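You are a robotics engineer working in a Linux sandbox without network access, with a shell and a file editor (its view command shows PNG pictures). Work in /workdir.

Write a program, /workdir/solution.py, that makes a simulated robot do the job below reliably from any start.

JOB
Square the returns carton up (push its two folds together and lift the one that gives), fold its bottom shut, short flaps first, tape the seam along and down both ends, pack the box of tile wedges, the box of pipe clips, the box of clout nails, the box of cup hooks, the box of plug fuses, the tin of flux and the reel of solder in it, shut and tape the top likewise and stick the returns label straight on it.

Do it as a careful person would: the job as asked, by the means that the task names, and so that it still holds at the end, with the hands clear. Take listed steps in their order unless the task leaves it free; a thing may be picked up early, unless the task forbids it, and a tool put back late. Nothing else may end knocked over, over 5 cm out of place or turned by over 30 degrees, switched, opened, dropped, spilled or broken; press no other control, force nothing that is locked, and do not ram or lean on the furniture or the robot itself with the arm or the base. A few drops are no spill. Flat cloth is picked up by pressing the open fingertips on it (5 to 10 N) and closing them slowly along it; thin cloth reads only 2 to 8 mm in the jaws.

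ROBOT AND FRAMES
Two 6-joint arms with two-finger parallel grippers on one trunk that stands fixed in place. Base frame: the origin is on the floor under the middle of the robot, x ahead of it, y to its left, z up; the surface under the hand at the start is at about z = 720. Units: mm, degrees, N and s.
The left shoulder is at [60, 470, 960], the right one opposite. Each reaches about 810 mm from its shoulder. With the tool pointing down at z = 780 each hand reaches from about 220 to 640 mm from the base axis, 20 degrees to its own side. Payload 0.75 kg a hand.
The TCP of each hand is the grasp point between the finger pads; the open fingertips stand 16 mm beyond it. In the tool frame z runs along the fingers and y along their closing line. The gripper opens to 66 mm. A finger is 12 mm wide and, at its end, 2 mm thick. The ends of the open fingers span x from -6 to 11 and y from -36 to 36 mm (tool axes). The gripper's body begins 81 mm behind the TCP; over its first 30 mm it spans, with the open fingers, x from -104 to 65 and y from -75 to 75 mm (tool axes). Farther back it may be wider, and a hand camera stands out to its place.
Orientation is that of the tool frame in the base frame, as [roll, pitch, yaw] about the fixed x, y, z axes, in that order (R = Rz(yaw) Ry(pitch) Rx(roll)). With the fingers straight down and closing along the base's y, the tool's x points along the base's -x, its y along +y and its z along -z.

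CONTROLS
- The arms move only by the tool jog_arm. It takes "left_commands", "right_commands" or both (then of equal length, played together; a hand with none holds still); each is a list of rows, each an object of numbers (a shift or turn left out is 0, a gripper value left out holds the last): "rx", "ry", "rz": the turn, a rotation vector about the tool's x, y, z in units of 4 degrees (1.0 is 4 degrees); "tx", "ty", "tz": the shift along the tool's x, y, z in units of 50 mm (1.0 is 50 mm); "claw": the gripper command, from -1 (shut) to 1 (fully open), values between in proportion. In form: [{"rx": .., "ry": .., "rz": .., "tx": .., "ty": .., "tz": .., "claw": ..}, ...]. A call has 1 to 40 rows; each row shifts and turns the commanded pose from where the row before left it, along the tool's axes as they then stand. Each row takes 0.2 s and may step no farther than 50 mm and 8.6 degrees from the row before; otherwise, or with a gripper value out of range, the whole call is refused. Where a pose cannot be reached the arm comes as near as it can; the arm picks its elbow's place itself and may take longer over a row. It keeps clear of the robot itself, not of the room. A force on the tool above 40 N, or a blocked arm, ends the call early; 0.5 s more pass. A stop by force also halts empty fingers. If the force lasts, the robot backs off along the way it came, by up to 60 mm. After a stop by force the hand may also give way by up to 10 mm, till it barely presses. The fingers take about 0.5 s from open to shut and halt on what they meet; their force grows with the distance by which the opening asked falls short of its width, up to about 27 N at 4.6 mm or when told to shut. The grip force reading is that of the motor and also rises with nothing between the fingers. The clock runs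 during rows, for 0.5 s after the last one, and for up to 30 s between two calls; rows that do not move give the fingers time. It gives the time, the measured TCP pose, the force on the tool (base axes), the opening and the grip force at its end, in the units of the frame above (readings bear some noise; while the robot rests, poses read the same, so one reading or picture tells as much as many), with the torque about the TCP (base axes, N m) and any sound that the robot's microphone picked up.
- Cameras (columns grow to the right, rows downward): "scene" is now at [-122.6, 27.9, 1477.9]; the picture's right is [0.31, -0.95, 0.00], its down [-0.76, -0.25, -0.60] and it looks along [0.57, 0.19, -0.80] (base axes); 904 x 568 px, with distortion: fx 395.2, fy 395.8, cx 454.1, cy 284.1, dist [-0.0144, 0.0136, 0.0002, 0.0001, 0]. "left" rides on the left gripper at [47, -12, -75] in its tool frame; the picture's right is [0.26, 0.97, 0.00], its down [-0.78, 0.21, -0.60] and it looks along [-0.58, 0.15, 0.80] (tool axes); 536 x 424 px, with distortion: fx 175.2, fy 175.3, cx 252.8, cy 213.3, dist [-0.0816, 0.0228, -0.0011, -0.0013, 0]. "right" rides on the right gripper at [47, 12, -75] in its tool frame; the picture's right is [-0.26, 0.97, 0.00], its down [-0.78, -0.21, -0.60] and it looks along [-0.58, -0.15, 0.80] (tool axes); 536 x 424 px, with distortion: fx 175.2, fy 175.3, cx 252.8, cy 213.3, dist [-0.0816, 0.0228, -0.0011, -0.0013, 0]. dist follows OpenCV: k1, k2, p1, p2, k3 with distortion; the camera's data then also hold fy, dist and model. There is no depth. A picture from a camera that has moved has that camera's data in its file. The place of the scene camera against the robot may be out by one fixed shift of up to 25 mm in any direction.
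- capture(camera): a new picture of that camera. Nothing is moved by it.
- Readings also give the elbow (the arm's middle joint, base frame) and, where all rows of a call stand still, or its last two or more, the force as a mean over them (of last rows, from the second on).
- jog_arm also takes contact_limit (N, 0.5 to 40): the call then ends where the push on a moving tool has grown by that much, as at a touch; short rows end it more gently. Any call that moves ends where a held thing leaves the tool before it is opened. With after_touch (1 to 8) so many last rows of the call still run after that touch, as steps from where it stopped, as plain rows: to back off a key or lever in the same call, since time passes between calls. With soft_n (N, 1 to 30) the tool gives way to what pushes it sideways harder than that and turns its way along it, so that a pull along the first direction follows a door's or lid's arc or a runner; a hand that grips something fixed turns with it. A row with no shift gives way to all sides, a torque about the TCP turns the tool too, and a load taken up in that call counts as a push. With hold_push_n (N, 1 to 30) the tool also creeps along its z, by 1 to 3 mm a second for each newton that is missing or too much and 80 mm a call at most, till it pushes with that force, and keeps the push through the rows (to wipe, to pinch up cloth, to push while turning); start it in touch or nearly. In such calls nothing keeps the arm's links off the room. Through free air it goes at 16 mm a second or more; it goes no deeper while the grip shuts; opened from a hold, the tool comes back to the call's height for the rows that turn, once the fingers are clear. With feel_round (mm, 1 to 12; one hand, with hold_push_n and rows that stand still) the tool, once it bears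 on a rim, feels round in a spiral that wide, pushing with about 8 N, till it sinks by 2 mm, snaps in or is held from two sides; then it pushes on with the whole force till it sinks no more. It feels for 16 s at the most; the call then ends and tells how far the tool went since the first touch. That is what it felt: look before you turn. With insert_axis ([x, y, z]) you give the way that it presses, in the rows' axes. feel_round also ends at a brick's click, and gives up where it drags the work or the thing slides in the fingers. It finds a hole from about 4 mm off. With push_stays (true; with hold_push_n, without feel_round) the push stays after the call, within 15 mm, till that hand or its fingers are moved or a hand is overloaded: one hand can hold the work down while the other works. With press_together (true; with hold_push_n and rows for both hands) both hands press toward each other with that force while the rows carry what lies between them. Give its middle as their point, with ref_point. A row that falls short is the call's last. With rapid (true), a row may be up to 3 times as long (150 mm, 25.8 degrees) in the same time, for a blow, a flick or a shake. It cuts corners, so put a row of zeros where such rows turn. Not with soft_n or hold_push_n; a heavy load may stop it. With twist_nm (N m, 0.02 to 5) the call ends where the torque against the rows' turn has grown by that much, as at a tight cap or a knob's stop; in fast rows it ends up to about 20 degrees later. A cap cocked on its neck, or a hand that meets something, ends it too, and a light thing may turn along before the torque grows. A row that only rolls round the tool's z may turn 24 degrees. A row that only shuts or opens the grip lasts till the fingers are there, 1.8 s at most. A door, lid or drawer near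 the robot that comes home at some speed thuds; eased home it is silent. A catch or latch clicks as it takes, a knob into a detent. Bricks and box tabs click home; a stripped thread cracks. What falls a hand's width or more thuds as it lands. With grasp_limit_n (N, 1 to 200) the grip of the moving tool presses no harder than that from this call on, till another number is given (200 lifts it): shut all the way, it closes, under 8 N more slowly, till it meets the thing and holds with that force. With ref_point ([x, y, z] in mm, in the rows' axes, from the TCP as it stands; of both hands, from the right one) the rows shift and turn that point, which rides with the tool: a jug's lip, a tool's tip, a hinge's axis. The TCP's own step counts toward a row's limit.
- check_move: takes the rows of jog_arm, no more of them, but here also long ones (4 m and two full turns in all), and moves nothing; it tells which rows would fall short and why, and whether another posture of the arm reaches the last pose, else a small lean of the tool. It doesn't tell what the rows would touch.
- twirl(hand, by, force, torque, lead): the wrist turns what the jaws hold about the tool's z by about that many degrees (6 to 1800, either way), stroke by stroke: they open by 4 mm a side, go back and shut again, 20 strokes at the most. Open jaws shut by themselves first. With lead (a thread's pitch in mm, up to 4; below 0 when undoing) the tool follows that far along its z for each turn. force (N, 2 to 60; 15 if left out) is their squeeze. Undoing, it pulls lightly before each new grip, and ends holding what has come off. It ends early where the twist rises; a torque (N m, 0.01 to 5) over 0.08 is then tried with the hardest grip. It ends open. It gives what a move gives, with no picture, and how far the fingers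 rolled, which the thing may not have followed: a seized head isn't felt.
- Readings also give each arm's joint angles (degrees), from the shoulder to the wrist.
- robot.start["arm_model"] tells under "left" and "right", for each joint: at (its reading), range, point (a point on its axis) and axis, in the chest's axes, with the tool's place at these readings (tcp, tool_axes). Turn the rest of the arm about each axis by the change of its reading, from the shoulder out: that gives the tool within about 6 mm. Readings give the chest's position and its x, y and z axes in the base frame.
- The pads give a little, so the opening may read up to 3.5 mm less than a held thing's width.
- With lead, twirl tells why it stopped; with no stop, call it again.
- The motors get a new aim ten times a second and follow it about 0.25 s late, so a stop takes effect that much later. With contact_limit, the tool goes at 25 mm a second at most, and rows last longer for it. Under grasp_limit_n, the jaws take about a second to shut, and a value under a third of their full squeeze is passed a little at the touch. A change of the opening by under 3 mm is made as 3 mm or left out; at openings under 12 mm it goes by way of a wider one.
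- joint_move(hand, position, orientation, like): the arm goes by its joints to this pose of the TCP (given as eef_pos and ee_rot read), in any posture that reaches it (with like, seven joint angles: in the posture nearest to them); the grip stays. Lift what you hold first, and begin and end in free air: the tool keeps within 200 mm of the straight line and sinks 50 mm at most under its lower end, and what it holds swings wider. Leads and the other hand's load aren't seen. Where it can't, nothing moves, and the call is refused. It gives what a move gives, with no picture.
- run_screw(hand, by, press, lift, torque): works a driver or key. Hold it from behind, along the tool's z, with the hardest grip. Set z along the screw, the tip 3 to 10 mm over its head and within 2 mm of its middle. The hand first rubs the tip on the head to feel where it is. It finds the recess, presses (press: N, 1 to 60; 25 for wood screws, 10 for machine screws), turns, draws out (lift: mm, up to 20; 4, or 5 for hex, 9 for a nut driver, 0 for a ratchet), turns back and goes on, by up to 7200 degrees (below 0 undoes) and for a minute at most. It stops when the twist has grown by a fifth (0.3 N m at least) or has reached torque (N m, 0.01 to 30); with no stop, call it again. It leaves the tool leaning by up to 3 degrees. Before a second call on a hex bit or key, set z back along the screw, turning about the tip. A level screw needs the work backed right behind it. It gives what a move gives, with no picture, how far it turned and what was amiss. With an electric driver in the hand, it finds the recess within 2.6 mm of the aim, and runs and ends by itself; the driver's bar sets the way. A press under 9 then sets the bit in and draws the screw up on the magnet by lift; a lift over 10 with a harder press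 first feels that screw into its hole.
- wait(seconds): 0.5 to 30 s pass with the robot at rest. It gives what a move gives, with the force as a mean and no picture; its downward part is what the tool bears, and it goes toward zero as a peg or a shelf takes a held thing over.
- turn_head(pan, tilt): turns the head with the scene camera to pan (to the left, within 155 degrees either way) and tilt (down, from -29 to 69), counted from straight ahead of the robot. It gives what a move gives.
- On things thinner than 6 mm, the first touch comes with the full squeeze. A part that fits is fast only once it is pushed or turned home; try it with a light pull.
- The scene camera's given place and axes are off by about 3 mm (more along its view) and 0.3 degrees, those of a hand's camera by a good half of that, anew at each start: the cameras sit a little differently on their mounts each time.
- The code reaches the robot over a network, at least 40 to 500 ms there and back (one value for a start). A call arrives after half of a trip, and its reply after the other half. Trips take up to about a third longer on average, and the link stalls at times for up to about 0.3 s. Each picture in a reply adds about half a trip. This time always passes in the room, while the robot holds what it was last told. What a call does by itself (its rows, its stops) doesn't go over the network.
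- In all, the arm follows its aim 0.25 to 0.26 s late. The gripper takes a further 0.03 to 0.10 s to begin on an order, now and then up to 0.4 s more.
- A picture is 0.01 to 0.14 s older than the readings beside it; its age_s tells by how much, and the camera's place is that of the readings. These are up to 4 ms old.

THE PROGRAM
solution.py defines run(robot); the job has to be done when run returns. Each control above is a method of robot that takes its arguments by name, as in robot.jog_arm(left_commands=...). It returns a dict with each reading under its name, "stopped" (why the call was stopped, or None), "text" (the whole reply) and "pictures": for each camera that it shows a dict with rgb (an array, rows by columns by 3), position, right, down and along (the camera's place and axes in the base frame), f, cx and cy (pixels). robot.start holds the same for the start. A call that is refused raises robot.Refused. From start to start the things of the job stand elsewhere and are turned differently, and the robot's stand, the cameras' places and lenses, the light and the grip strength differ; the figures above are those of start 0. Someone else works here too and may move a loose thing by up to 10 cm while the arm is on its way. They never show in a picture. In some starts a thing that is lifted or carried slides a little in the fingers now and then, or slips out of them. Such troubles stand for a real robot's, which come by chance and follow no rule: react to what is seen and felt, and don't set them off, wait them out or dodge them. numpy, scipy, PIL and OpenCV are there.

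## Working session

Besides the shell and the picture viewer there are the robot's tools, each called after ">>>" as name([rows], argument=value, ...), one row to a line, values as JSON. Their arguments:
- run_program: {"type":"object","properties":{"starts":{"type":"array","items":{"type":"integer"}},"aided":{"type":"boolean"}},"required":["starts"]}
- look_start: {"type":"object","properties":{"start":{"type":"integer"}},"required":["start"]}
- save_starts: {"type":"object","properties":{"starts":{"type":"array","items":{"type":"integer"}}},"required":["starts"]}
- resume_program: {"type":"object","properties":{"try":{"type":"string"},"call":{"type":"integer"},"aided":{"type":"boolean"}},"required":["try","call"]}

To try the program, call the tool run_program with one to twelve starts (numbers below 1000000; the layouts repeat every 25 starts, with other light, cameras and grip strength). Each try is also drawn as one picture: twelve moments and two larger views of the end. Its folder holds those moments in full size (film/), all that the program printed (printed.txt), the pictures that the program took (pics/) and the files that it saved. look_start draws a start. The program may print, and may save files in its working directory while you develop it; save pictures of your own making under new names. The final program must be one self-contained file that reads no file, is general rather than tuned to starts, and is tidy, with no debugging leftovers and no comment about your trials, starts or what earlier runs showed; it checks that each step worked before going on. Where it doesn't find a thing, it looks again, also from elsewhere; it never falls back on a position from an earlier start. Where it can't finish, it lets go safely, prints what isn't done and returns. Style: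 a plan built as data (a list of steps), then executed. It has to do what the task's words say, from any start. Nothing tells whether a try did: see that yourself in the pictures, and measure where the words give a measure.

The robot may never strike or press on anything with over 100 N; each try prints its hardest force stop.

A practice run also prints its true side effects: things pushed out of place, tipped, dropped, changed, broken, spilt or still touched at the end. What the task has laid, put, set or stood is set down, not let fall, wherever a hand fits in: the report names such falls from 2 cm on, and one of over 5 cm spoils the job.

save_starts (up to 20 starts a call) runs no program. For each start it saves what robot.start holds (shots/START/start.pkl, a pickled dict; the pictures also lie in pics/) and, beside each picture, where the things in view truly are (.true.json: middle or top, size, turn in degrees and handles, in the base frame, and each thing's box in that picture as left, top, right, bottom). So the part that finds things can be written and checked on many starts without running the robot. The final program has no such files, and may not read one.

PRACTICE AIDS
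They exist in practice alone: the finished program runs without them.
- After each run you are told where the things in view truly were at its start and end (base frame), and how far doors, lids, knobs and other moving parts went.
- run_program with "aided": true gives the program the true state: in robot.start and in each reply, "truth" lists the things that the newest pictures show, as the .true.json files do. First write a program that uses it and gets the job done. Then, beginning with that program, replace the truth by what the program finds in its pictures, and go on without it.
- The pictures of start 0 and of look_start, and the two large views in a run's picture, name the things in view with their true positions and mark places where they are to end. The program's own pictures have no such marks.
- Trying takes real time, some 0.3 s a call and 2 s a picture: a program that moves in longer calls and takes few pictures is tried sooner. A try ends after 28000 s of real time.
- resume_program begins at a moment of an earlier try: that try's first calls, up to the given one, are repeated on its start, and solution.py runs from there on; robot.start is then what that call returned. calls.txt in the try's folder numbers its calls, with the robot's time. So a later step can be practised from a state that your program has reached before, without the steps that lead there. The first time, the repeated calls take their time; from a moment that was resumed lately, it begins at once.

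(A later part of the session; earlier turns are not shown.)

```bash
cd /workdir; cat src/d_space.py; cat src/dev.py
```

```text
# ---------------------------------------------------------------- keeping clear

Block = namedtuple('Block', 'pose half')


def block(pose, low, high):
    """The box between two corners that are given in a pose's axes."""
    low, high = vec(*low), vec(*high)
    return Block(Pose(pose @ ((low + high) / 2), pose.R), np.abs(high - low) / 2)


def balls_on(low, high, radius=5, gap=13):
    """Balls (x, y, z, radius) that line the faces of a box."""
    ticks = [np.linspace(a + radius, b - radius, max(2, math.ceil((b - a - 2 * radius) / gap) + 1))
             for a, b in zip(low, high)]
    return np.array([[*p, radius] for p in itertools.product(*ticks) if any(c in (t[0], t[-1]) for c, t in zip(p, ticks))])


def finger_balls():
    balls = []
    for z in (14.5, 10, 4, -3, -11, -20, -30, -42, -55, -68):
        back = min(TIP - z, 61)
        inner, outer, wide = 0.087 * back, 2 + 0.41 * back, np.interp(back, (0, 61), (8.5, 30))
        radius = min((outer - inner) / 2, 6)
        across = np.linspace(radius - wide, wide - radius, math.ceil(2 * (wide - radius) / (4 + radius)) + 1)
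        balls += [[x + 2.5, y, z, radius] for x in across for y in {round(inner + radius, 1), round(outer - radius, 1)}]
    return np.array(balls)


FINGER = finger_balls()
PALM = np.vstack([balls_on((-30, -75, -104), (25, 75, -79), 7, 16), balls_on((-104, -25, -140), (-30, 25, -92), 8, 18),
                  balls_on((30, -28, -98), (65, 28, -72), 7, 16), [[0, 0, z, 36] for z in (-130, -160, -200)]])
TOP, SLAB = block(WORLD, (100, -1000, 0), (1200, 1000, TABLE)), block(WORLD, (-300, -700, 770), (175, 700, 830))
FURNITURE = [TOP, SLAB]


LIMB_RADII = vec(36, 36, 36, 36, 36, 38, 45, 52, 40, 30, 30, 30)
Balls = namedtuple('Balls', 'centres radii')


def arm_balls(side, tool, q, opening, load):
    """Balls that cover an arm, or a stack of them: first the fingers and what they hold, then the hand and links."""
    finger = FINGER + (0, opening / 2, 0, 0)
    hand = np.vstack([finger, finger * (1, -1, 1, 1), load.balls, PALM])
    yaw, lean = np.radians(-SIGN[side] * q[..., 0]), np.radians(q[..., 1] + UPPER_BEND)
    upper = UPPER * np.array([np.cos(yaw) * np.sin(lean), np.sin(yaw) * np.sin(lean), np.cos(lean)]).T[..., None, :]
    elbow, wrist, f = SHOULDER[side] + upper, tool.ahead(-HAND).p[..., None, :], np.linspace(0, 1, 8)[:, None]
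    centres = [tool.p[..., None, :] + hand[:, :3] @ tool.R.swapaxes(-1, -2), wrist + f * (elbow - wrist),
               elbow - f[1:5] * upper]
    return Balls(np.concatenate(centres, -2).astype(np.float32), np.append(hand[:, 3], LIMB_RADII).astype(np.float32))


def gap_to_blocks(balls, blocks):
    gap = np.full(balls.centres.shape[:-2], 100.0)
    points = balls.centres.reshape(-1, 3)
    low, high = points.min(0) - 80, points.max(0) + 80
    for pose, half in blocks:
        extent = np.abs(pose.R) @ half
        if np.all(pose.p + extent > low) and np.all(pose.p - extent < high):
            beyond = np.abs(np.float32(pose.R.T) @ points.T - np.float32(pose.p @ pose.R)[:, None]) - np.float32(half)[:, None]
            apart = np.sqrt((np.maximum(beyond, 0) ** 2).sum(0)) + np.minimum(beyond.max(0), 0)
            gap = np.minimum(gap, (apart.reshape(balls.centres.shape[:-1]) - balls.radii).min(-1))
    return gap


def joined(*rooms):
    return Balls(*map(np.concatenate, zip(*rooms)))


def coarse(balls):
    """An arm's balls with only every third one of the hand."""
    some = np.r_[0:len(balls.radii) - 15:3, -15:0]
    return Balls(balls.centres[..., some, :], balls.radii[some])


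def gap_between(balls, others):
    centres, radii = coarse(balls)
    apart = (distance.cdist(centres.reshape(-1, 3), others.centres) - others.radii).min(1)
    return (apart.reshape(centres.shape[:-1]) - radii).min(-1)


def other(side):
    return SIDES[1 - SIDES.index(side)]


def route(side, start, goal, room):
    """Joint angles to pass on a way from start to goal. room(q) tells the arm's clearance."""
    ends = min(room(start), 25) - 1, min(room(goal), 25) - 1

    def length(a, b):
        return norm((a - b) * (6, 5, 4, 2, 2, 1))

    def clear(a, b):
        fractions = np.linspace(0, 1, 2 + int(length(a, b) / 14))
        path = (a + f * (b - a) for f in sorted(fractions, key=lambda v: (v * 7.3) % 1))
        return all(room(q) >= min(25, ends[0] + length(q, start) / 8, ends[1] + length(q, goal) / 8) for q in path)

    if clear(start, goal):
        return [goal]
    random = np.random.default_rng(0)
    f = random.uniform(-0.1, 1.1, (900, 1)) + random.normal(0, 0.2, (900, 6))
    vias = start + f * (goal - start) + random.normal((0, -12, -8, 0, 0, 0), (20, 18, 18, 15, 25, 10), (900, 6))
    vias = sorted((q for q in vias if margin(q) > 6 and q[2] > 25), key=lambda q: length(start, q) + length(q, goal))
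    out, back = [], []
    for via in vias:
        if room(via) < 30 or links(side, via).tool.p[0] < 120:
            continue
        reached, leads_on = clear(start, via), clear(via, goal)
        if reached and leads_on:
            return [via, goal]
        for pair in [(via, b) for b in back[:6]] * reached + [(a, via) for a in out[:6]] * leads_on:
            if clear(*pair):
                return [*pair, goal]
        out += [via] * reached
        back += [via] * leads_on
    raise OutOfReach(f'the {side} hand finds no free way')


def strain(q):
    """How near joint angles come to their limits, to a straight elbow and to a straight wrist."""
    spare, elbow = margin(q), np.nan_to_num(q[..., 2]) - UPPER_BEND
    cost = np.maximum(0, 1 - spare / 12) + 2 * np.maximum(0, 1 - elbow / 40) ** 2
    cost += 0.5 * np.maximum(0, 1 - np.abs(np.nan_to_num(q[..., 4])) / 15)
    return np.where((spare < 2.5) | (elbow < 14), np.inf, cost)


Station = namedtuple('Station', 'poses opening push avoid touch cost', defaults=(NO_PUSH, (), (), 0.0))
Path = namedtuple('Path', 'side knots picks cost room')


def picked(stations, picks):
    return [s._replace(poses=Pose(s.poses.p[picks], s.poses.R[picks]), cost=0.0) for s in stations]


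class Pilot(Rig):
    """The robot, with a sense of the room that its arms need."""

    def balls(self, side, q=None, opening=None, load=None):
        arm = self.arms[side]
        q = arm.aim if q is None else q
        return arm_balls(side, arm.true_pose(q), q, arm.opening if opening is None else opening, load or arm.load)

    def swept(self, side, knots=(Knot(None),), load=None):
        """The room that an arm takes as it stands, or at all of some knots."""
        return joined(*(coarse(self.balls(side, knot.q, knot.opening, load)) for knot in knots))

    def room_at(self, side, station, picks, q, load, partner):
        balls = arm_balls(side, Pose(station.poses.p[picks], station.poses.R[picks]), q, station.opening, load)
        body = Balls(balls.centres[:, -len(PALM) - len(LIMB_RADII):], balls.radii[-len(PALM) - len(LIMB_RADII):])
        gaps = [gap_to_blocks(balls, [*station.avoid, SLAB]), gap_to_blocks(body, [*station.touch, TOP])]
        return np.min(gaps if partner is None else [*gaps, gap_between(balls, partner) - 15], 0)

    def costs(self, side, stations, want, turn, stay, load, partners):
        """Dynamic programming over the stations' poses and both wrist postures."""
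        arm, total, before, trail = self.arms[side], None, None, []
        for station, partner in zip(stations, partners):
            count = len(station.poses.p)
            q, axes = arm.options(station.poses).reshape(-1, 6), np.tile(station.poses.R.reshape(-1, 9), (2, 1))
            own = (strain(q).reshape(2, -1) + station.cost).ravel()
            live = np.flatnonzero(own < np.inf)
            if total is None:
                apart = np.abs(q[live] - arm.aim)
                reach, came = 0.02 * apart.sum(1) + np.where(stay & (apart.max(1) > 40), np.inf, 0), live
            else:
                was, was_q, was_axes = before
                barred = distance.cdist(q[live], was_q, 'chebyshev') > 40
                if turn is None:
                    barred |= live[:, None] % count != was % count
                else:
                    barred |= axes[live] @ was_axes.T < 1 + 2 * cos_sin(turn)[0]
                step = np.where(barred, np.inf, total + 0.04 * distance.cdist(q[live], was_q))
                reach, came = step.min(1), step.argmin(1)
            keep = reach < np.inf
            if not keep.any():
                raise OutOfReach(f'the {side} hand cannot reach {station.poses.p[0].round()}')
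            live, reach, came = live[keep], reach[keep], came[keep]
            picks, back = np.unique(live % count, return_inverse=True)
            room = self.room_at(side, station, picks, q[picks], load, partner)[back]
            keep = room > 0
            if not keep.any():
                raise OutOfReach(f'the {side} hand finds no room at {station.poses.p[0].round()}')
            live, room = live[keep], room[keep]
            total = reach[keep] + own[live] + 4 * np.maximum(0, 1 - room / want) ** 2
            before = live, q[live], axes[live]
            trail.append((live % count, q[live], came[keep], room))
        return total, trail

    def plan(self, side, stations, want=12, turn=None, stay=False, load=None, beside=None):
        """The best path that takes one pose from each station.

        The whole arm keeps clear of a station's blocks to avoid, and all but the fingers and their load of those to
        touch, if it can by want mm. From station to station the tool turns by turn degrees at most; without turn it
        takes the same pick at all of them. With stay the path begins near the present joint angles. The other arm
        takes the room that beside lists, station by station (None for none), or else stands as it does."""
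        partners = beside or [self.swept(other(side))]
        partners = partners + partners[-1:] * len(stations)
        total, trail = self.costs(side, stations, want, turn, stay, load or self.arms[side].load, partners)
        at, knots, picks, room = total.argmin(), [], [], math.inf
        for station, (pick, q, came, gap) in zip(stations[::-1], trail[::-1]):
            knots.insert(0, Knot(q[at], station.opening, station.push))
            picks.insert(0, pick[at])
            room, at = min(room, gap[at]), came[at]
        return Path(side, knots, picks, total.min() / len(stations), room)

    def rate(self, side, stations, want=12, beside=None):
        """For each pick, the cost of the path that takes it at all stations; infinite where there is none."""
        rates = np.full(len(stations[0].poses.p), np.inf)
        try:
            total, trail = self.costs(side, stations, want, None, False, NO_LOAD, [beside] * len(stations))
        except OutOfReach:
            return rates
        np.minimum.at(rates, trail[-1][0], total / len(stations))
        return rates

    def plan_both(self, left, right, **how):
        """Paths that both hands pass side by side, station by station."""
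        stations = {'left': left, 'right': right}
        for side in SIDES:
            first = self.plan(side, stations[side], beside=[None], **how)
            taken = [self.swept(side, [knot]) for knot in first.knots]
            try:
                second = self.plan(other(side), stations[other(side)], beside=taken, **how)
            except OutOfReach:
                if side == SIDES[-1]:
                    raise
                continue
            return sorted((first, second), key=lambda path: path.side)

    def travel(self, side, goal, blocks):
        """Takes an arm through free air to the given joint angles."""
        arm, partner = self.arms[side], self.swept(other(side))
        if np.abs(goal - arm.aim).max() < 0.1:
            return

        def room(q):
            balls = self.balls(side, q)
            if arm.load.up is not None and (arm.true_pose(q).R @ arm.load.up)[2] < -0.25:
                return -1
            return min(gap_to_blocks(balls, [*blocks, *FURNITURE]), gap_between(balls, partner) - 15)

        step, turn = (25, 4) if arm.load.weight else (40, 7)
        self.follow(step, turn, **{side: [Knot(q) for q in route(side, arm.aim, goal, room)]})
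        arm.trail = [goal]
        arm.learn()

    def approach(self, path, blocks):
        """Brings a hand to the beginning of its path."""
        side, (q, opening, _) = path.side, path.knots[0]
        self.travel(side, q, blocks)
        if opening != self.arms[side].opening:
            self.grip(**{side: opening})

    def tread(self, paths, first, end, step, turn=6):
        """Takes hands along a part of their paths, side by side."""
        self.follow(step, turn, **{path.side: path.knots[first:end] for path in paths})

    def retreat(self, *paths):
        """Takes hands back along their paths without pushing."""
        self.follow(14, **{path.side: slack(path.knots[::-1]) for path in paths})

# ======== DEV ONLY
import pickle,base64,time,traceback,io,sys
I_=lambda v:','.join('%d'%round(x) for x in v)
P_=lambda P:I_([*P.p[:2],yaw_of(P)])
def getcal(s): return [s.left.zero,s.left.base,s.left.mount,s.right.zero,s.right.base,s.right.mount,s.head_shift,s.head_mount]
class PK(pickle.Pickler):
    def persistent_id(s,o):
        if isinstance(o,type) and globals().get(o.__name__) is o and o.__module__==Pose.__module__: return o.__name__
        if isinstance(o,Thing): return 'thing:'+o.name
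        if isinstance(o,Load):
            for n in('NO_LOAD','GUN_LOAD','LABEL_LOAD'):
                if o is globals()[n]: return n
class UPK(pickle.Unpickler):
    def persistent_load(s,n): return type('F',(),{'__new__':lambda *a:None}) if n=='Fit' else s.things[n[6:]] if n.startswith('thing:') else globals()[n]
class Dev(Bench):
    def __init__(s,robot):
        s.n=0; s.snd=[]; s.log=open('log.txt','w'); s.T={}; s.last=robot.start; s.tag=''; s.first=0
        if not RESUME: Bench.__init__(s,robot); return
        class R: start=None
        u=UPK(io.BytesIO(base64.b64decode(RESUME))); last=pickle.load(io.BytesIO(base64.b64decode(RESUME0))); R.start=last; Bench.__init__(s,R); s.robot=robot
        u.things={t.name:t for t in(s.gun,s.label,*s.wares)}; st=u.load()
        for h in SIDES: s.arms[h].__dict__.update(st['arms'][h].__dict__)
        for n,d in st['things'].items(): u.things[n].__dict__.update(d)
        s.__dict__.update(st['own']); s.last=last
    def keep(s,i):
        s.first=i; skip=('robot','log','arms','left','right','wares','gun','label','last','lastfit')
        st=dict(arms=s.arms,things={t.name:{k:v for k,v in t.__dict__.items() if k in('pose','slot','last')} for t in(s.gun,s.label,*s.wares)},own={k:v for k,v in s.__dict__.items() if k not in skip})
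        f=io.BytesIO(); PK(f).dump(st); pickle.dump((s.n,f.getvalue(),pickle.dumps(s.plain())),open(f'state{i:02d}.pk','wb'))
    def plain(s): return {k:v for k,v in s.last.items() if k not in('pictures','truth','arm_model')}
    def say(s,*a): print(*a,file=s.log,flush=True)
    def call(s,control,**k):
        s.n+=1
        try: r=Bench.call(s,control,**k)
        except s.robot.Refused as e: s.say('   REFUSED',control,str(e)[:200]); raise
        if 'left_eef_pos' in r: s.last=r
        s.snd+=['SHORT '+v[:6]+v[-32:] for k_,v in r.items() if 'out of reach' in k_]
        if r.get('heard'): s.snd.append('heard:'+r['heard'][:60])
        if control=='capture':
            for t in r.get('truth') or []: s.T[t['name']]=dict(t,seen=s.n)
            c=k['camera']; pickle.dump(dict(cal=getcal(s),pic=r['pictures'][c],truth=r.get('truth'),read=s.plain(),whites=dict(s.whites)),open(f'c{s.n:03d}_{c}.pkl','wb'))
            o=[]
            for n,t in s.T.items():
                if t['seen']!=s.n or c!='scene': continue
                if n=='returns carton': o.append(f"C {I_(t['centre'])} y{t['yaw']:.0f} t{t['tilt']}")
                elif 'now' in t: o.append(''.join(w[0] for w in n.split()[2:])+f"={t['now']:.0f}")
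            s.say(f'   [{s.n}{c[0]}]',*sorted(o))
        return r
    def show(s,hs):
        snd,s.snd=s.snd,[]; f=sys._getframe(2)
        while f.f_code.co_name in('play','follow','tread','move','approach','reach_for','retreat','grip'): f=f.f_back
        s.say(s.n,s.tag or f.f_code.co_name,*[f"{h[0].upper()} {I_(a.pose.p)} e {I_(a.pose.p-a.goal.p)} r{a.pose.angle_to(a.goal):.0f}{' Q'+I_(a.q-a.aim) if np.abs(a.q-a.aim).max()>8 else ''} F {I_(a.force)} w{a.width:.0f}" for h in hs for a in [s.arms[h]]],*snd); s.tag=''
    def play(s,rows,tries=3):
        try: Bench.play(s,rows,tries)
        except Trouble as e: s.say('   TROUBLE',str(e)[:150]); s.show(list(rows)); raise
        s.show(list(rows))
    def grip(s,**k): Bench.grip(s,**k); s.tag='grip'; s.show(list(k))
    def true(s,th):
        t=s.T.get('red tape gun' if th is s.gun else th.name)
        if not t or not th.pose: return ''
        P=on_table(*t['handles'][0][:2],t['yaw']) if th is s.gun else on_table(*t['centre'][:2],t['yaw']+90*(th is s.label))
        return 'err '+I_([*(th.pose.p-P.p)[:2],wrap(yaw_of(th.pose)-yaw_of(P),1 if getattr(th,'round',0) else 180)])
    def sight(s,*a,**k): s.lastfit=Bench.sight(s,*a,**k); return s.lastfit
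    def check_from_hand(s,th,side):
        was=th.pose
        try: Bench.check_from_hand(s,th,side)
        finally: s.say('   hand sees',th.name,'q%.2f'%s.lastfit.quality,P_(was),'->',P_(s.lastfit.pose),s.true(th))
    def find(s,th,views):
        ok=Bench.find(s,th,views); s.say('   find',th.name,len(views),ok and P_(th.pose)+' q%.2f'%s.lastfit.quality,s.true(th)); return ok
    def sight_carton(s,*a,**k): f=Bench.sight_carton(s,*a,**k); s.say('   carton',P_(s.carton.pose),'->',P_(f.pose),I_(f.shape),'q%.2f'%f.quality); return f
def _wrap(name,tell):
    f=globals()[name]
    def g(*a,**k): r=f(*a,**k); tell(r,*a); return r
    globals()[name]=g
B=[]
_wrap('tape_cover',lambda r,*a:B[0].say('   cover %.2f'%r))
_wrap('stuck_label',lambda r,*a:B[0].say('   label',I_([*B[0].carton.pose.local(r.pose.p)[:2],wrap(yaw_of(r.pose)-yaw_of(B[0].carton.pose),180)]),'q%.2f'%r.quality))
_wrap('calibrate',lambda r,*a:B[0].say('   calibrated',r))
def run(robot):
    b=Dev(robot); B[:]=[b]; globals()['print']=lambda *a,**k:(__import__('builtins').print(*a,**k),k or b.say('!!',*a))
    try:
        for i,step in list(enumerate(PLAN))[b.first:LAST+1]:
            b.keep(i); b.say(f"== {i} {step.words} n={b.n} t={b.last.get('t',0):.0f} cpu={time.process_time():.0f}")
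            if ONCE: step=step._replace(tries=ONCE)
            if not carry_out(b,step): print('FAILED at',i); give_up(b); return
        b.keep(i+1); b.say(f"== end n={b.n} t={b.last.get('t',0):.0f} cpu={time.process_time():.0f}"); print('done')
    except Exception: b.say(traceback.format_exc()[-900:]); print('CRASH',traceback.format_exc()[-200:])
_wrap('feel_table',lambda r,b,p:b.say('   felt',p.side,np.round(b.arms[p.side].base,1)))
def resync(b):
    for a in b.arms.values(): a.read(b.robot.start); a.restart(); a.opening=a.width if a.width>3 else 0
    b.rest()
```

```bash
cd /workdir; cat src/h_bench.py; cat src/z_plan.py
```

```text
# ---------------------------------------------------------------- the things on the table

class Thing:
    """A thing on the table: its looks, the boxes that it fills, the hand on its side and where to search for it."""

    def __init__(self, name, parts, boxes, side, area, yaws):
        self.name, self.parts, self.boxes, self.side, self.area, self.yaws = name, parts, boxes, side, area, yaws
        self.middle = np.concatenate([part.points for part in parts]).mean(0)
        self.pose, self.setting = None, parts

    def blocks(self, pose=None):
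        return [block(pose or self.pose, low, high) for low, high in self.boxes]


class Ware(Thing):
    """One of the things to pack. Its pose lies under its middle, with x along its length."""

    def __init__(self, name, size, looks, paint):
        self.size, self.round, self.slot = vec(*size), looks is not box_parts, None
        half = self.size / 2 * (0.9 if self.round else 1)
        super().__init__(name, looks(size, paint), [((-half[0], -half[1], 0), (half[0], half[1], size[2]))], 'left',
                         ((170, -340), (780, 520)), range(0, 180, 15))
        self.grip, self.opening = max(size[2] - 20, 9), min(size[1] + 16, OPEN)
        self.setting = amid_table(self.parts)


WARES = [('box of tile wedges', (75, 50, 36), box_parts, 'yellow'), ('box of pipe clips', (75, 48, 34), box_parts, 'blue'),
         ('box of clout nails', (70, 45, 32), box_parts, 'orange'), ('box of cup hooks', (70, 45, 28), box_parts, 'green'),
         ('box of plug fuses', (60, 40, 22), box_parts, 'purple'), ('tin of flux', (52, 52, 34), tin_parts, 'red'),
         ('reel of solder', (52, 52, 28), reel_parts, 'dark')]
REST = vec(0, -20, 112, 0, 88, 0)
HAND_CAMERA = vec(47, 0, -75)
POOR = 0.12


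class Bench(Pilot):
    """The robot and what it has seen on its table."""

    def __init__(self, robot):
        super().__init__(robot)
        self.wares = [Ware(*row) for row in WARES]
        self.gun = Thing('tape gun', GUN_PARTS, [((-60, -12, 0), (80, 12, 45)), ((76, -30, 0), (188, 80, 56)),
                                                 ((180, -48, 0), (249, 10, 56))],
                         'right', ((140, -700), (640, -160)), range(-48, 49, 6))
        self.label = Thing('returns label', LABEL_PARTS, [((-57, -60, 0), (84, 60, LABEL_LIFT + 1))],
                           'right', ((400, -620), (820, -60)), range(-54, 55, 6))
        self.carton = self.reserved = self.gun_home = None
        self.low, self.high = vec(175, -900), vec(700, 900)
        self.guards = [block(WORLD, (175, -900, TABLE), (900, 900, 815)), block(WORLD, (690, -600, TABLE), (900, 600, 1020))]

    def loose(self, but=None):
        """The wares that lie on the table."""
        return [ware for ware in self.wares if ware.pose and ware.slot is None and ware is not but]

    def fixtures(self, but=None):
        known = [thing for thing in (self.gun, self.label) if thing.pose and thing is not but]
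        return self.guards + [box for thing in known for box in thing.blocks()]

    def things(self, but=None):
        return self.fixtures(but) + [box for ware in self.loose(but) for box in ware.blocks()]

    def obstacles(self, but=None):
        return self.things(but) + ([self.carton.hull()] if self.carton else [])

    def reach_for(self, *paths):
        for path in paths:
            self.approach(path, self.obstacles())

    def rest(self, *sides):
        for side in sides or SIDES:
            self.travel(side, REST, self.obstacles())
            if not self.arms[side].exact and not self.arms[side].load.weight:
                self.pin(side)

    def capture(self, camera):
        return View(self, camera, self.call('capture', camera=camera)['pictures'][camera])

    def look(self):
        """A picture of the table with the arms out of the way."""
        self.rest()
        return self.capture('scene')

    def peek(self, side, point, toward=None):
        """A picture of a point from a hand camera near it, if need be from a given side of it."""
        poses = []
        for bearing, slope in family(range(0, 360, 30), (35, 55, 80)):
            back = rot_z(bearing) @ rot_y(-slope) @ X
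            if toward is None or back @ toward > 0.45:
                turns = [frame(-back, x=X + 0.01) @ rot_z(roll) @ rot_y(45) for roll in range(0, 360, 30)]
                poses += [Pose(point + 230 * back - R @ HAND_CAMERA, R) for R in turns]
        self.reach_for(self.plan(side, [Station(stack(poses), OPEN, NO_PUSH, self.obstacles() + [TOP])], want=30))
        return self.capture(side)

    def look_round(self):
        """Pictures of the whole table from the head and from the hands."""
        views = [self.look()]
        for x, y in ((250, 300), (250, 120), (520, 300), (540, 60), (540, -160), (280, -300)):
            side = 'left' if y > 0 else 'right'
            try:
                views.append(self.peek(side, vec(x, y, TABLE)))
            except OutOfReach:
                continue
            self.rest(side)
        return views

    def sight(self, thing, views, pose=None, slack=6, size=110):
        """How a thing suits the best of some pictures, near a pose or else near where it was last seen."""
        pose = pose or thing.pose
        return fit(lambda: thing.parts, best_views(views, pose @ thing.middle, 4), pose, slack=slack, size=size)

    def find(self, thing, views):
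        """Searches some pictures for a thing. Tells whether it showed."""
        thing.pose = None
        taken, fits = self.obstacles()[len(self.guards):], []
        for pose in search(thing.parts, views, *thing.area, thing.yaws, 20):
            if gap_to_blocks(Balls((pose @ thing.middle)[None], np.zeros(1)), taken) > 12:
                pose = self.sight(thing, views, pose, slack=12, size=70).pose
                patches, _ = patches_for(thing.setting, best_views(views, pose.p, 9), pose, 0, 70)
                fits.append(verdict(patches, thing.setting, pose))
        fits = [f for f in fits if f.seen > 0.3 and f.quality > POOR]
        if fits:
            thing.pose = self.sight(thing, views, max(fits, key=lambda f: f.quality).pose, slack=4).pose
        return bool(fits)

    def find_again(self, thing, view):
        if not self.find(thing, [view]) and not self.find(thing, self.look_round()):
            raise Trouble(f'the {thing.name} is nowhere to be seen')

    def review(self, *things):
        """Looks whether the carton and some things, or else all loose wares, are still where they were."""
        view = self.look()
        self.follow_carton(view)
        for thing in things or self.loose():
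            seen = thing.pose and self.sight(thing, [view])
            if seen and (seen.seen < 0.6 or self.behind_carton(view, thing)):
                continue
            if not seen or seen.quality < POOR:
                self.find_again(thing, view)
            elif norm(seen.pose.p - thing.pose.p) > 6:
                thing.pose = seen.pose
        return view

    def behind_carton(self, view, thing):
        ends = corners(thing.blocks()[0])
        line = ends + np.linspace(0, 0.35, 30)[:, None, None] * (view.pose.p - ends)
        return gap_to_blocks(Balls(line.reshape(-1, 3), np.zeros(1)), [self.carton.hull()]) < 0

    def check_from_hand(self, thing, side):
        """Refits a thing's pose from the hand that hovers at it; one that has gone is forgotten."""
        seen = self.sight(thing, [self.capture(side)], size=150)
        if seen.quality < 0 or norm(seen.pose.p - thing.pose.p) > 25:
            thing.pose = None
            raise Trouble(f'the {thing.name} is not where it was')
        thing.pose = seen.pose

    def sight_carton(self, view, pose=None, shaped=False):
        """How the carton suits a picture. With shaped, the long flaps' folds are fitted too."""
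        carton = self.carton
        if isinstance(carton, Tube):
            return fit(tube_parts, [view], pose or carton.pose, (carton.angle,), size=260)
        shape = [carton.folds[flap] for flap in LONG] if shaped else ()
        return fit(lambda *folds: carton_parts(carton.top, {**carton.folds, **dict(zip(LONG, folds))}), [view],
                   pose or carton.pose, shape, size=260)

    def follow_carton(self, view, shaped=False):
        """Updates the carton from a picture; it may have been shifted."""
        carton = self.carton
        seen = self.sight_carton(view, shaped=shaped)
        if seen.quality < 0.72:
            tries = [self.sight_carton(view, carton.pose @ slid(*shift, 0), shaped) for shift in family((-60, 60), (-60, 60))]
            seen = max([seen, *tries], key=lambda f: f.weight)
        if seen.quality < 0.6:
            raise Trouble('the carton does not look as it should')
        carton.pose = seen.pose
        if isinstance(carton, Tube):
            carton.angle = max(abs(seen.shape[0]), 2)
        else:
            carton.folds.update(zip(LONG, np.clip(seen.shape, 0, 90)))


# ---------------------------------------------------------------- getting ready

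SURVEY = np.array([[25, -10, 145, 70, 45, 15], [-5, -15, 150, 100, 30, -110], [55, 25, 120, 75, -65, -45],
                   [30, -10, 130, 160, 35, 40], [35, 40, 55, 165, -85, 150], [20, 0, 100, 50, 55, 140],
                   [70, 10, 125, -80, 80, 120], [65, 10, 130, -80, 40, 0], [70, 20, 115, -60, 95, -40],
                   [40, 15, 60, -5, 95, 10], [10, 45, 70, 85, 90, -30], [5, -5, 110, -50, 35, -60]], float)


def survey(bench):
    """Calibrates arms and cameras on pictures from many postures, and finds every thing in them."""
    bench.call('turn_head', pan=-5, tilt=52)
    views = [bench.look()]
    for side in SIDES:
        for q in SURVEY:
            bench.travel(side, q, bench.obstacles())
            views.append(bench.capture(side))
        bench.rest(side)
    if calibrate(bench, views, find_matches(views)) < 500:
        raise Trouble('the pictures have too little in common')
    for camera in ('scene', *SIDES):
        bench.whites[camera] = table_colour([view for view in views if view.camera == camera])
    views[0] = bench.look()
    bench.carton = Tube(search(tube_parts(2), views[:1], (220, -240), (560, 160), range(-40, 41, 5), 1)[0], 2)
    bench.follow_carton(views[0])
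    for thing in (bench.label, bench.gun, *bench.wares):
        if not bench.find(thing, [view for view in views if view.camera != other(thing.side)]):
            bench.find_again(thing, views[0])
    level(bench, views)
    take_stock(bench)


def take_stock(bench):
    """Notes how far the table is known to reach, where the leaflet may stand behind it, and the gun's place."""
    spread = np.concatenate([corners(box) for box in bench.obstacles()[len(bench.guards):]])[:, :2]
    bench.low, bench.high = spread.min(0), spread.max(0)
    farthest = max(thing.pose.p[0] for thing in (bench.label, *bench.wares))
    bench.guards = [block(WORLD, (max(farthest + 55, 670), -600, TABLE), (1000, 600, 1020))]
    bench.gun_home = bench.gun.pose


def level(bench, views):
    """Corrects the heights of arms and cameras, so that the wares are seen to stand on the table."""
    close = [view for view in views if view.camera == 'left']
    lift = np.median([fit(lambda up, parts=ware.parts: [part._replace(points=part.points + up * Z) for part in parts],
                          best_views(close, ware.pose @ ware.middle, 7), ware.pose, (0,), slack=6, size=110).shape[0]
                      for ware in bench.wares])
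    for shift in (bench.left.base, bench.right.base, bench.head_shift):
        shift[2] -= np.clip(lift, -8, 8)
    for view in views:
        view.place()
    for thing in (bench.label, bench.gun, *bench.wares):
        thing.pose = bench.sight(thing, [view for view in views if view.camera != other(thing.side)], slack=4).pose


def check_survey(bench):
    bench.review(bench.label, bench.gun, *bench.wares)


def work_sites(bench):
    """Where the carton stands to have its bottom shut, to be packed and to have its top shut."""
    x = bench.low[0] + 125
    packing = on_table(max(x, 345), np.interp(x, (345, 420), (-25, 20)), np.interp(x, (345, 420), (160, 150)))
    return on_table(max(x, 380), -80, 165), packing, on_table(max(x, 412), -55, 152)


# ---------------------------------------------------------------- the plan

Step = namedtuple('Step', 'words act check tries', defaults=(3,))
PLAN = [
    Step('find the things', survey, check_survey),
    Step('clear the working room', clear_table, check_cleared),
    Step('lay the flat carton where it can open', lay_out, check_laid_out, 4),
    Step('square the carton up', square, check_square, 4),
    Step('stand it bottom up', stand, partial(check_site, number=0)),
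    Step('fold the bottom shut', fold_bottom, check_flaps),
    Step('tape the bottom', tape, check_tape, 4),
    Step('turn the carton over', turn_over, partial(check_site, number=1)),
    *(Step(f'pack the {row[0]}', partial(pack, number=i), partial(check_packed, number=i), 5) for i, row in enumerate(WARES)),
    Step('slide the carton clear of the robot', keep_site, partial(check_site, number=2)),
    Step('fold the top shut', fold_top, check_flaps),
    Step('tape the top', tape, check_tape, 4),
    Step('stick the label on', stick_label, check_label),
    Step('press the label down', press_label, check_label_straight, 2),
    Step('leave the tape gun in its place', settle_gun, check_gun),
]


def back_out(bench, side):
    """Takes a hand out of touch: the gun straight up, anything else back the way it came."""
    arm = bench.arms[side]
    if arm.held and arm.width < arm.held.width - 8:
        arm.load, arm.held = NO_LOAD, None
    if not arm.held and arm.load is not LABEL_LOAD and arm.opening == SHUT and arm.width > 1.5:
        bench.grip(**{side: min(arm.width + 16, OPEN)})
    trail = arm.trail[:1 + np.argmin([np.abs(q - arm.aim).sum() for q in arm.trail or [arm.aim]])]
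    if arm.load is GUN_LOAD:
        bench.move(10, right=arm.goal.shifted(max(0, 1000 - arm.goal.p[2], 40) * Z))
    elif len(trail) > 1:
        bench.follow(14, **{side: [Knot(q) for q in trail[::-1]]})


def recover(bench):
    """Gets both hands free and empty after something has gone wrong."""
    for side in sorted(SIDES[::-1], key=lambda side: bench.arms[side].held is not None) * 3:
        with suppress(Trouble, bench.robot.Refused):
            back_out(bench, side)
            if bench.arms[side].held:
                put_back(bench, side)
            bench.rest(side)


def carry_out(bench, step):
    """Does a step and checks it, again if need be. Tells whether it worked."""
    for _ in range(step.tries):
        try:
            step.act(bench)
            step.check(bench)
            return True
        except (Trouble, bench.robot.Refused) as trouble:
            print(f'{step.words}: {trouble}')
            recover(bench)
    return False


def give_up(bench):
    """Lets go of whatever a hand still has, low over the table, and takes the hands clear."""
    recover(bench)


def run(robot):
    bench = Bench(robot)
    for number, step in enumerate(PLAN):
        if not carry_out(bench, step):
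            give_up(bench)
            print('Not done:', '; '.join(later.words for later in PLAN[number:]))
            return
    print('The job is done.')
```

```bash
cd /workdir; cat src/i_wares.py
```

```text
# ---------------------------------------------------------------- handling the wares

LEANS = range(-10, 46, 5)
PLUMB = frame(-Z, x=X)
FLOOR = 2 * BOARD
Grasp = namedtuple('Grasp', 'cost side take give')
Slot = namedtuple('Slot', 'enter x y z')
Held = namedtuple('Held', 'thing tool home width')


def ground(box, margin):
    """Balls that cover the table under a block and a margin round it."""
    ticks = [np.linspace(-half, half, 2 + int(half / 12)) for half in box.half]
    points = np.unique(np.round((box.pose @ family(*ticks))[:, :2] / 12), axis=0) * 12
    return Balls(np.column_stack([points, np.full(len(points), TABLE + 18)]), np.full(len(points), margin + 6.0))


def room_of(bench, *paths):
    """The room near the table that the arms take on some paths."""
    centres, radii = joined(*(bench.swept(path.side, path.knots) for path in paths))
    low = centres[:, 2] - radii < TABLE + 50
    return Balls(centres[low], radii[low] + 8)


def lies_in(room, ware, pose=None):
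    return len(room.radii) > 0 and gap_to_blocks(room, ware.blocks(pose)) < 0


def table_stations(ware, pose, blocks):
    """The way down to a ware on the table, for each lean of the hand and each way of turning it."""
    leans, yaws = family(LEANS, range(0, 360, 15 if ware.round else 180)).T
    R = np.array([pose.R @ rot_z(yaw) @ rot_y(lean) @ PLUMB for lean, yaw in zip(leans, yaws)])
    return [Station(tips_at(pose @ (0, 0, ware.grip + up), R), ware.opening, NO_PUSH, blocks, (), np.abs(leans) / 100)
            for up in (90, 45, 20, 0)]


def slot_stations(ware, carton, slot):
    """The way down into a slot of the carton, along it and a little up again."""
    leans, tilts, yaws = family(LEANS, range(-24, 25, 4), range(-20, 21, 10) if ware.round else (-4, 0, 4)).T
    R = np.array([carton.pose.R @ rot_z(yaw) @ rot_x(tilt) @ rot_y(lean) @ PLUMB for lean, tilt, yaw in zip(leans, tilts, yaws)])
    tilts = np.radians(np.abs(tilts))
    grip = (ware.grip * np.cos(tilts) + ware.size[1] / 2 * np.sin(tilts))[:, None] * Z
    way = [(slot.enter, z) for z in (205, 150, 100, slot.z + 30, slot.z + 5)] + [(slot.x, slot.z + up) for up in (4, 0, 28)]
    return [Station(tips_at(carton.pose @ (x, slot.y, z) + grip, R), ware.size[1] + 6, NO_PUSH, carton.blocks(), (),
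                    tilts + np.abs(yaws) / 100) for x, z in way]


def free_slots(bench, ware):
    """Where a ware may go: two rows of two boxes, pushed to the far end, and on them the small box and the round things.

    That leaves the near end free for bending its flap in."""
    number, before = bench.wares.index(ware), [w for w in bench.wares if w.slot]
    rows = [row for row in (1, -1) if number not in (1, 3, 6) or not bench.wares[number - 1].slot
            or bench.wares[number - 1].slot.y * row < 0]
    if number < 4:
        return [Slot(*((-45, -55), (32, 9))[number // 2], 38 * row, FLOOR) for row in rows]
    below = {row: [w.size[2] for w in before[:4] if w.slot.y * row > 0] or [34, 32] for row in rows}
    if number == 4:
        return [Slot(-40, -55, 32 * row, FLOOR + below[row][0]) for row in rows]
    return [Slot(0, 0, 32 * row, FLOOR + below[row][-1] + 2) for row in rows]


class Choices:
    """Stations with their cost for one hand, by the hand's lean."""

    def __init__(self, bench, side, stations):
        self.side, self.stations = side, stations
        self.rates = bench.rate(side, stations).reshape(len(LEANS), -1)
        self.best = self.rates.min(1)

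    def at(self, lean):
        return picked(self.stations, [lean * self.rates.shape[1] + self.rates[lean].argmin()])

    def to(self, give):
        """The best grasp that serves both these stations and others."""
        lean = (self.best + give.best).argmin()
        return Grasp(self.best[lean] + give.best[lean], self.side, self.at(lean), give.at(lean))


class Packing:
    """The ways of putting a ware into the carton from places on the table."""

    def __init__(self, bench, ware, carton):
        self.bench, self.ware, self.blocks = bench, ware, bench.things(ware) + [carton.body(FLAP)]
        self.gives = [(slot, Choices(bench, side, slot_stations(ware, carton, slot)))
                      for side in SIDES for slot in free_slots(bench, ware)]

    def takes(self, pose):
        return {side: Choices(self.bench, side, table_stations(self.ware, pose, self.blocks)) for side in SIDES}

    def best(self, pose):
        """The best grasp from a pose, and its slot."""
        takes = self.takes(pose)
        return min(((takes[give.side].to(give), slot) for slot, give in self.gives), key=lambda pair: pair[0].cost)


def parking_places(bench, ware, side, room):
    """Poses on the known table that are clear of some room and of other things, the handiest first."""
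    spots = family(*(np.arange(a + 28, b - 27, 18) for a, b in zip(bench.low, bench.high)), (TABLE + 18,))
    out = np.linalg.norm(spots[:, :2] - SHOULDER[side][:2], axis=1)
    spots, out = spots[out < 700], out[out < 700]
    poses, outline = [], family((-1, 0, 1), (-1, 1), (0,)) * (ware.size / 2 - 10)
    for turn in (0,) if ware.round else (0, 30, -30, 60, -60, 90):
        R = np.array([rot_z(heading(spot - SHOULDER[side]) + turn) for spot in spots])
        balls = Balls(spots[:, None] + outline @ R.swapaxes(1, 2), np.full(len(outline), 10.0))
        gap = gap_to_blocks(balls, [*bench.obstacles(ware), block(WORLD, (0, -900, 0), (200, 900, 900))])
        inside = (distance.cdist(balls.centres.reshape(-1, 3), room.centres) < room.radii + 12).any(1)
        free = (gap > 24) & ~inside.reshape(len(spots), -1).any(1)
        worth = np.abs(out - 420) / 3 - np.minimum(gap, 40) + abs(turn) / 3 - spots[:, 1] * SIGN[side] / 8
        poses += [(w, Pose(spot - 18 * Z, axes)) for w, spot, axes in zip(worth[free], spots[free], R[free])]
    return [pose for _, pose in sorted(poses, key=lambda pair: pair[0])]


def park(bench, ware, packing, room):
    """Moves a ware out of some room, to a place from which it can be packed. Tells whether there was a way."""
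    blocks, found = bench.obstacles(ware), []
    for side in SIDES:
        take = Choices(bench, side, table_stations(ware, ware.pose, blocks))
        if take.best.min() == math.inf:
            continue
        places = parking_places(bench, ware, side, room)
        for pose in places[:20] + places[20::max(1, len(places) // 40)]:
            grasp = take.to(Choices(bench, side, table_stations(ware, pose, blocks)))
            cost = grasp.cost < math.inf and grasp.cost + packing.best(pose)[0].cost
            if cost and cost < math.inf:
                found.append((cost + 0.05 * len(found), grasp, pose))
            if len(found) >= 6:
                break
        if found:
            _, grasp, pose = min(found, key=lambda row: row[0])
            convey(bench, ware, grasp, pose)
            bench.review()
            return True
    return False


def drag(bench, ware, room):
    """Draws a ware that is too far off to be gripped nearer, with the fingertips pressed on it. Tells whether it could."""
    plans, radius = [], norm(ware.size[:2]) / 2 - 5
    for side in SIDES:
        out = norm((ware.pose.p - SHOULDER[side])[:2])
        for bearing, length in family(range(0, 360, 15), range(30, 151, 20)):
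            shift = length * rot_z(bearing)[:, 0]
            left_over = norm((ware.pose.p + shift - SHOULDER[side])[:2])
            lane = ware.pose @ (0, 0, 18) + np.linspace(0.2, 1, 9)[:, None] * shift
            lane = Balls(lane, np.full(len(lane), radius))
            if 560 < out < 760 and left_over < out - 25 and gap_to_blocks(lane, bench.fixtures() + [bench.carton.hull()]) > 0:
                blockers = [w for w in bench.loose(ware) if lies_in(lane, w)]
                cost = max(left_over, 580) + length / 5 + 150 * len(blockers) + 40 * lies_in(room, ware, ware.pose.shifted(shift))
                plans.append((cost, side, shift, lane, blockers))
    for _, side, shift, lane, blockers in sorted(plans, key=lambda row: row[0])[:12]:
        R = np.array([rot_z(heading(SHOULDER[side] - ware.pose.p) + yaw) @ rot_y(lean) @ PLUMB @ rot_z(roll)
                      for yaw, lean, roll in family(range(-30, 31, 15), range(10, 61, 10), (0, 90, 270))])
        spot, press = ware.pose @ (0, 0, ware.size[2]) - 8 * unit(shift), 2 * unit(shift) - 5 * Z
        way = [(50 * Z, NO_PUSH), (15 * Z, NO_PUSH), (3 * Z, -5 * Z), (3 * Z + shift / 2, press), (3 * Z + shift, press),
               (15 * Z + shift, NO_PUSH), (50 * Z + shift, NO_PUSH)]
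        blocks = bench.obstacles(ware)
        try:
            path = bench.plan(side, [Station(tips_at(spot + d, R), SHUT, push, blocks) for d, push in way])
        except OutOfReach:
            continue
        if blockers:
            return clear(bench, joined(room, lane), blockers)
        bench.rest(other(side))
        bench.reach_for(path)
        bench.follow(7, **{side: path.knots[1:]})
        ware.pose = ware.pose.shifted(shift)
        bench.review()
        return True
    return False


def clear(bench, room, wares):
    """Moves some wares to places outside some room. Tells whether it moved any."""
    upright = isinstance(bench.carton, Carton) and bench.carton.top == UPRIGHT
    site = bench.carton if upright else Carton(work_sites(bench)[1], UPRIGHT)
    room = joined(room, bench.reserved)
    for means in (lambda w: park(bench, w, Packing(bench, w, site), room), lambda w: drag(bench, w, room)):
        if any(means(ware) for ware in wares):
            return True
    return False


def make_room(bench, room, also=lambda ware: False):
    """Clears some room of wares, and moves those that a further test names."""
    for _ in range(16):
        wares = [ware for ware in bench.loose() if lies_in(room, ware) or also(ware)]
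        if not wares:
            return
        if not clear(bench, room, wares):
            break
    if any(lies_in(room, ware) for ware in wares):
        raise Trouble('a ware cannot be moved out of the way')


def with_room(bench, planner):
    """The paths that a planner finds among given blocks. Wares that leave it none are moved first."""
    try:
        return planner(bench.things())
    except OutOfReach:
        make_room(bench, room_of(bench, *planner(bench.fixtures())))
        return planner(bench.things())


def convey(bench, ware, grasp, place):
    """Picks a ware up and sets it down in a Slot or at a pose on the table."""
    side, arm, before = grasp.side, bench.arms[grasp.side], ware.pose
    release = len(grasp.give) - isinstance(place, Slot)
    bench.rest(other(side))
    bench.reach_for(bench.plan(side, grasp.take))
    bench.check_from_hand(ware, side)
    if ware.round:
        ware.pose = Pose(ware.pose.p, before.R)
    change = ware.pose @ before.inverse()
    down = bench.plan(side, [s._replace(poses=change @ s.poses, avoid=()) for s in grasp.take], stay=True).knots
    bench.follow(12, **{side: down})
    bench.grip(**{side: SHUT})
    if not -9 < arm.width - ware.size[1] < 4:
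        raise Trouble(f'the grip has missed the {ware.name}')
    outline = ware.pose @ (family((-1, 0, 1), (-1, 1), (0, 2)) * (ware.size / 2 - 10) + 10 * Z)
    arm.load = Load(np.column_stack([arm.goal.local(outline), np.full(len(outline), 12)]), 1.5, TIP * Z, TIP * Z, None)
    arm.held, ware.pose = Held(ware, arm.goal, ware.pose, arm.width), None
    bench.follow(12, **{side: slack(down[-2::-1])})
    knots = slack(bench.plan(side, grasp.give, load=NO_LOAD).knots)
    bench.travel(side, knots[0].q, bench.obstacles())
    bench.follow(10, **{side: knots[1:release]})
    miss = arm.pose.p - arm.goal.p
    if arm.width < ware.size[1] - 9 or norm(miss) > 16:
        raise Trouble(f'the {ware.name} has not got to its place')
    ware.slot, ware.pose = (place, arm.held.home) if isinstance(place, Slot) else (None, place)
    arm.load, arm.held = NO_LOAD, None
    bench.grip(**{side: ware.size[1] + 8})
    bench.follow(14, **{side: knots[release:] + knots[2::-1]})


def pack(bench, number):
    ware = bench.wares[number]
    if ware.slot:
        return
    bench.review(*(w for w in bench.wares if w.slot is None))
    for _ in range(5):
        packing = Packing(bench, ware, bench.carton)
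        grasp, slot = packing.best(ware.pose)
        if grasp.cost < 6:
            break
        if park(bench, ware, packing, bench.reserved) or grasp.cost == math.inf and free_up(bench, ware):
            continue
        break
    if grasp.cost == math.inf:
        raise Trouble(f'no hand can bring the {ware.name} into the carton')
    convey(bench, ware, grasp, slot)


def free_up(bench, ware):
    """Makes a ware easier to take, by moving its neighbours away or else drawing it nearer. Tells whether it could."""
    for side in SIDES:
        try:
            path = bench.plan(side, table_stations(ware, ware.pose, bench.fixtures() + [bench.carton.hull()]), beside=[None])
        except OutOfReach:
            continue
        room = room_of(bench, path)
        if clear(bench, room, [w for w in bench.loose(ware) if lies_in(room, w)]):
            return True
    return drag(bench, ware, bench.reserved)


def check_packed(bench, number):
    """The ware was felt in the jaws down to its slot. It must also have left its place on the table."""
    ware = bench.wares[number]
    view = bench.review()
    seen = bench.sight(ware, [view])
    if seen.seen > 0.6 and seen.quality > 3 * POOR and not bench.behind_carton(view, ware):
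        ware.slot = None
        raise Trouble(f'the {ware.name} still lies on the table')


def put_back(bench, side):
    """Sets what a hand holds down where it belongs."""
    arm = bench.arms[side]
    thing, tool, home, width = arm.held
    opening = min(width + 28, OPEN)
    way = [Station(stack([tool.shifted(up * Z)]), None) for up in (80, 30, 10, 0)]
    path = bench.plan(side, [station._replace(opening=SHUT) for station in way])
    bench.reach_for(path)
    bench.tread([path], 1, None, 6)
    arm.load, arm.held, thing.pose = NO_LOAD, None, home
    bench.move(**{side: tool})
    bench.grip(**{side: opening})
    bench.move(10, **{side: tool.ahead(-15).shifted(65 * Z)})
```

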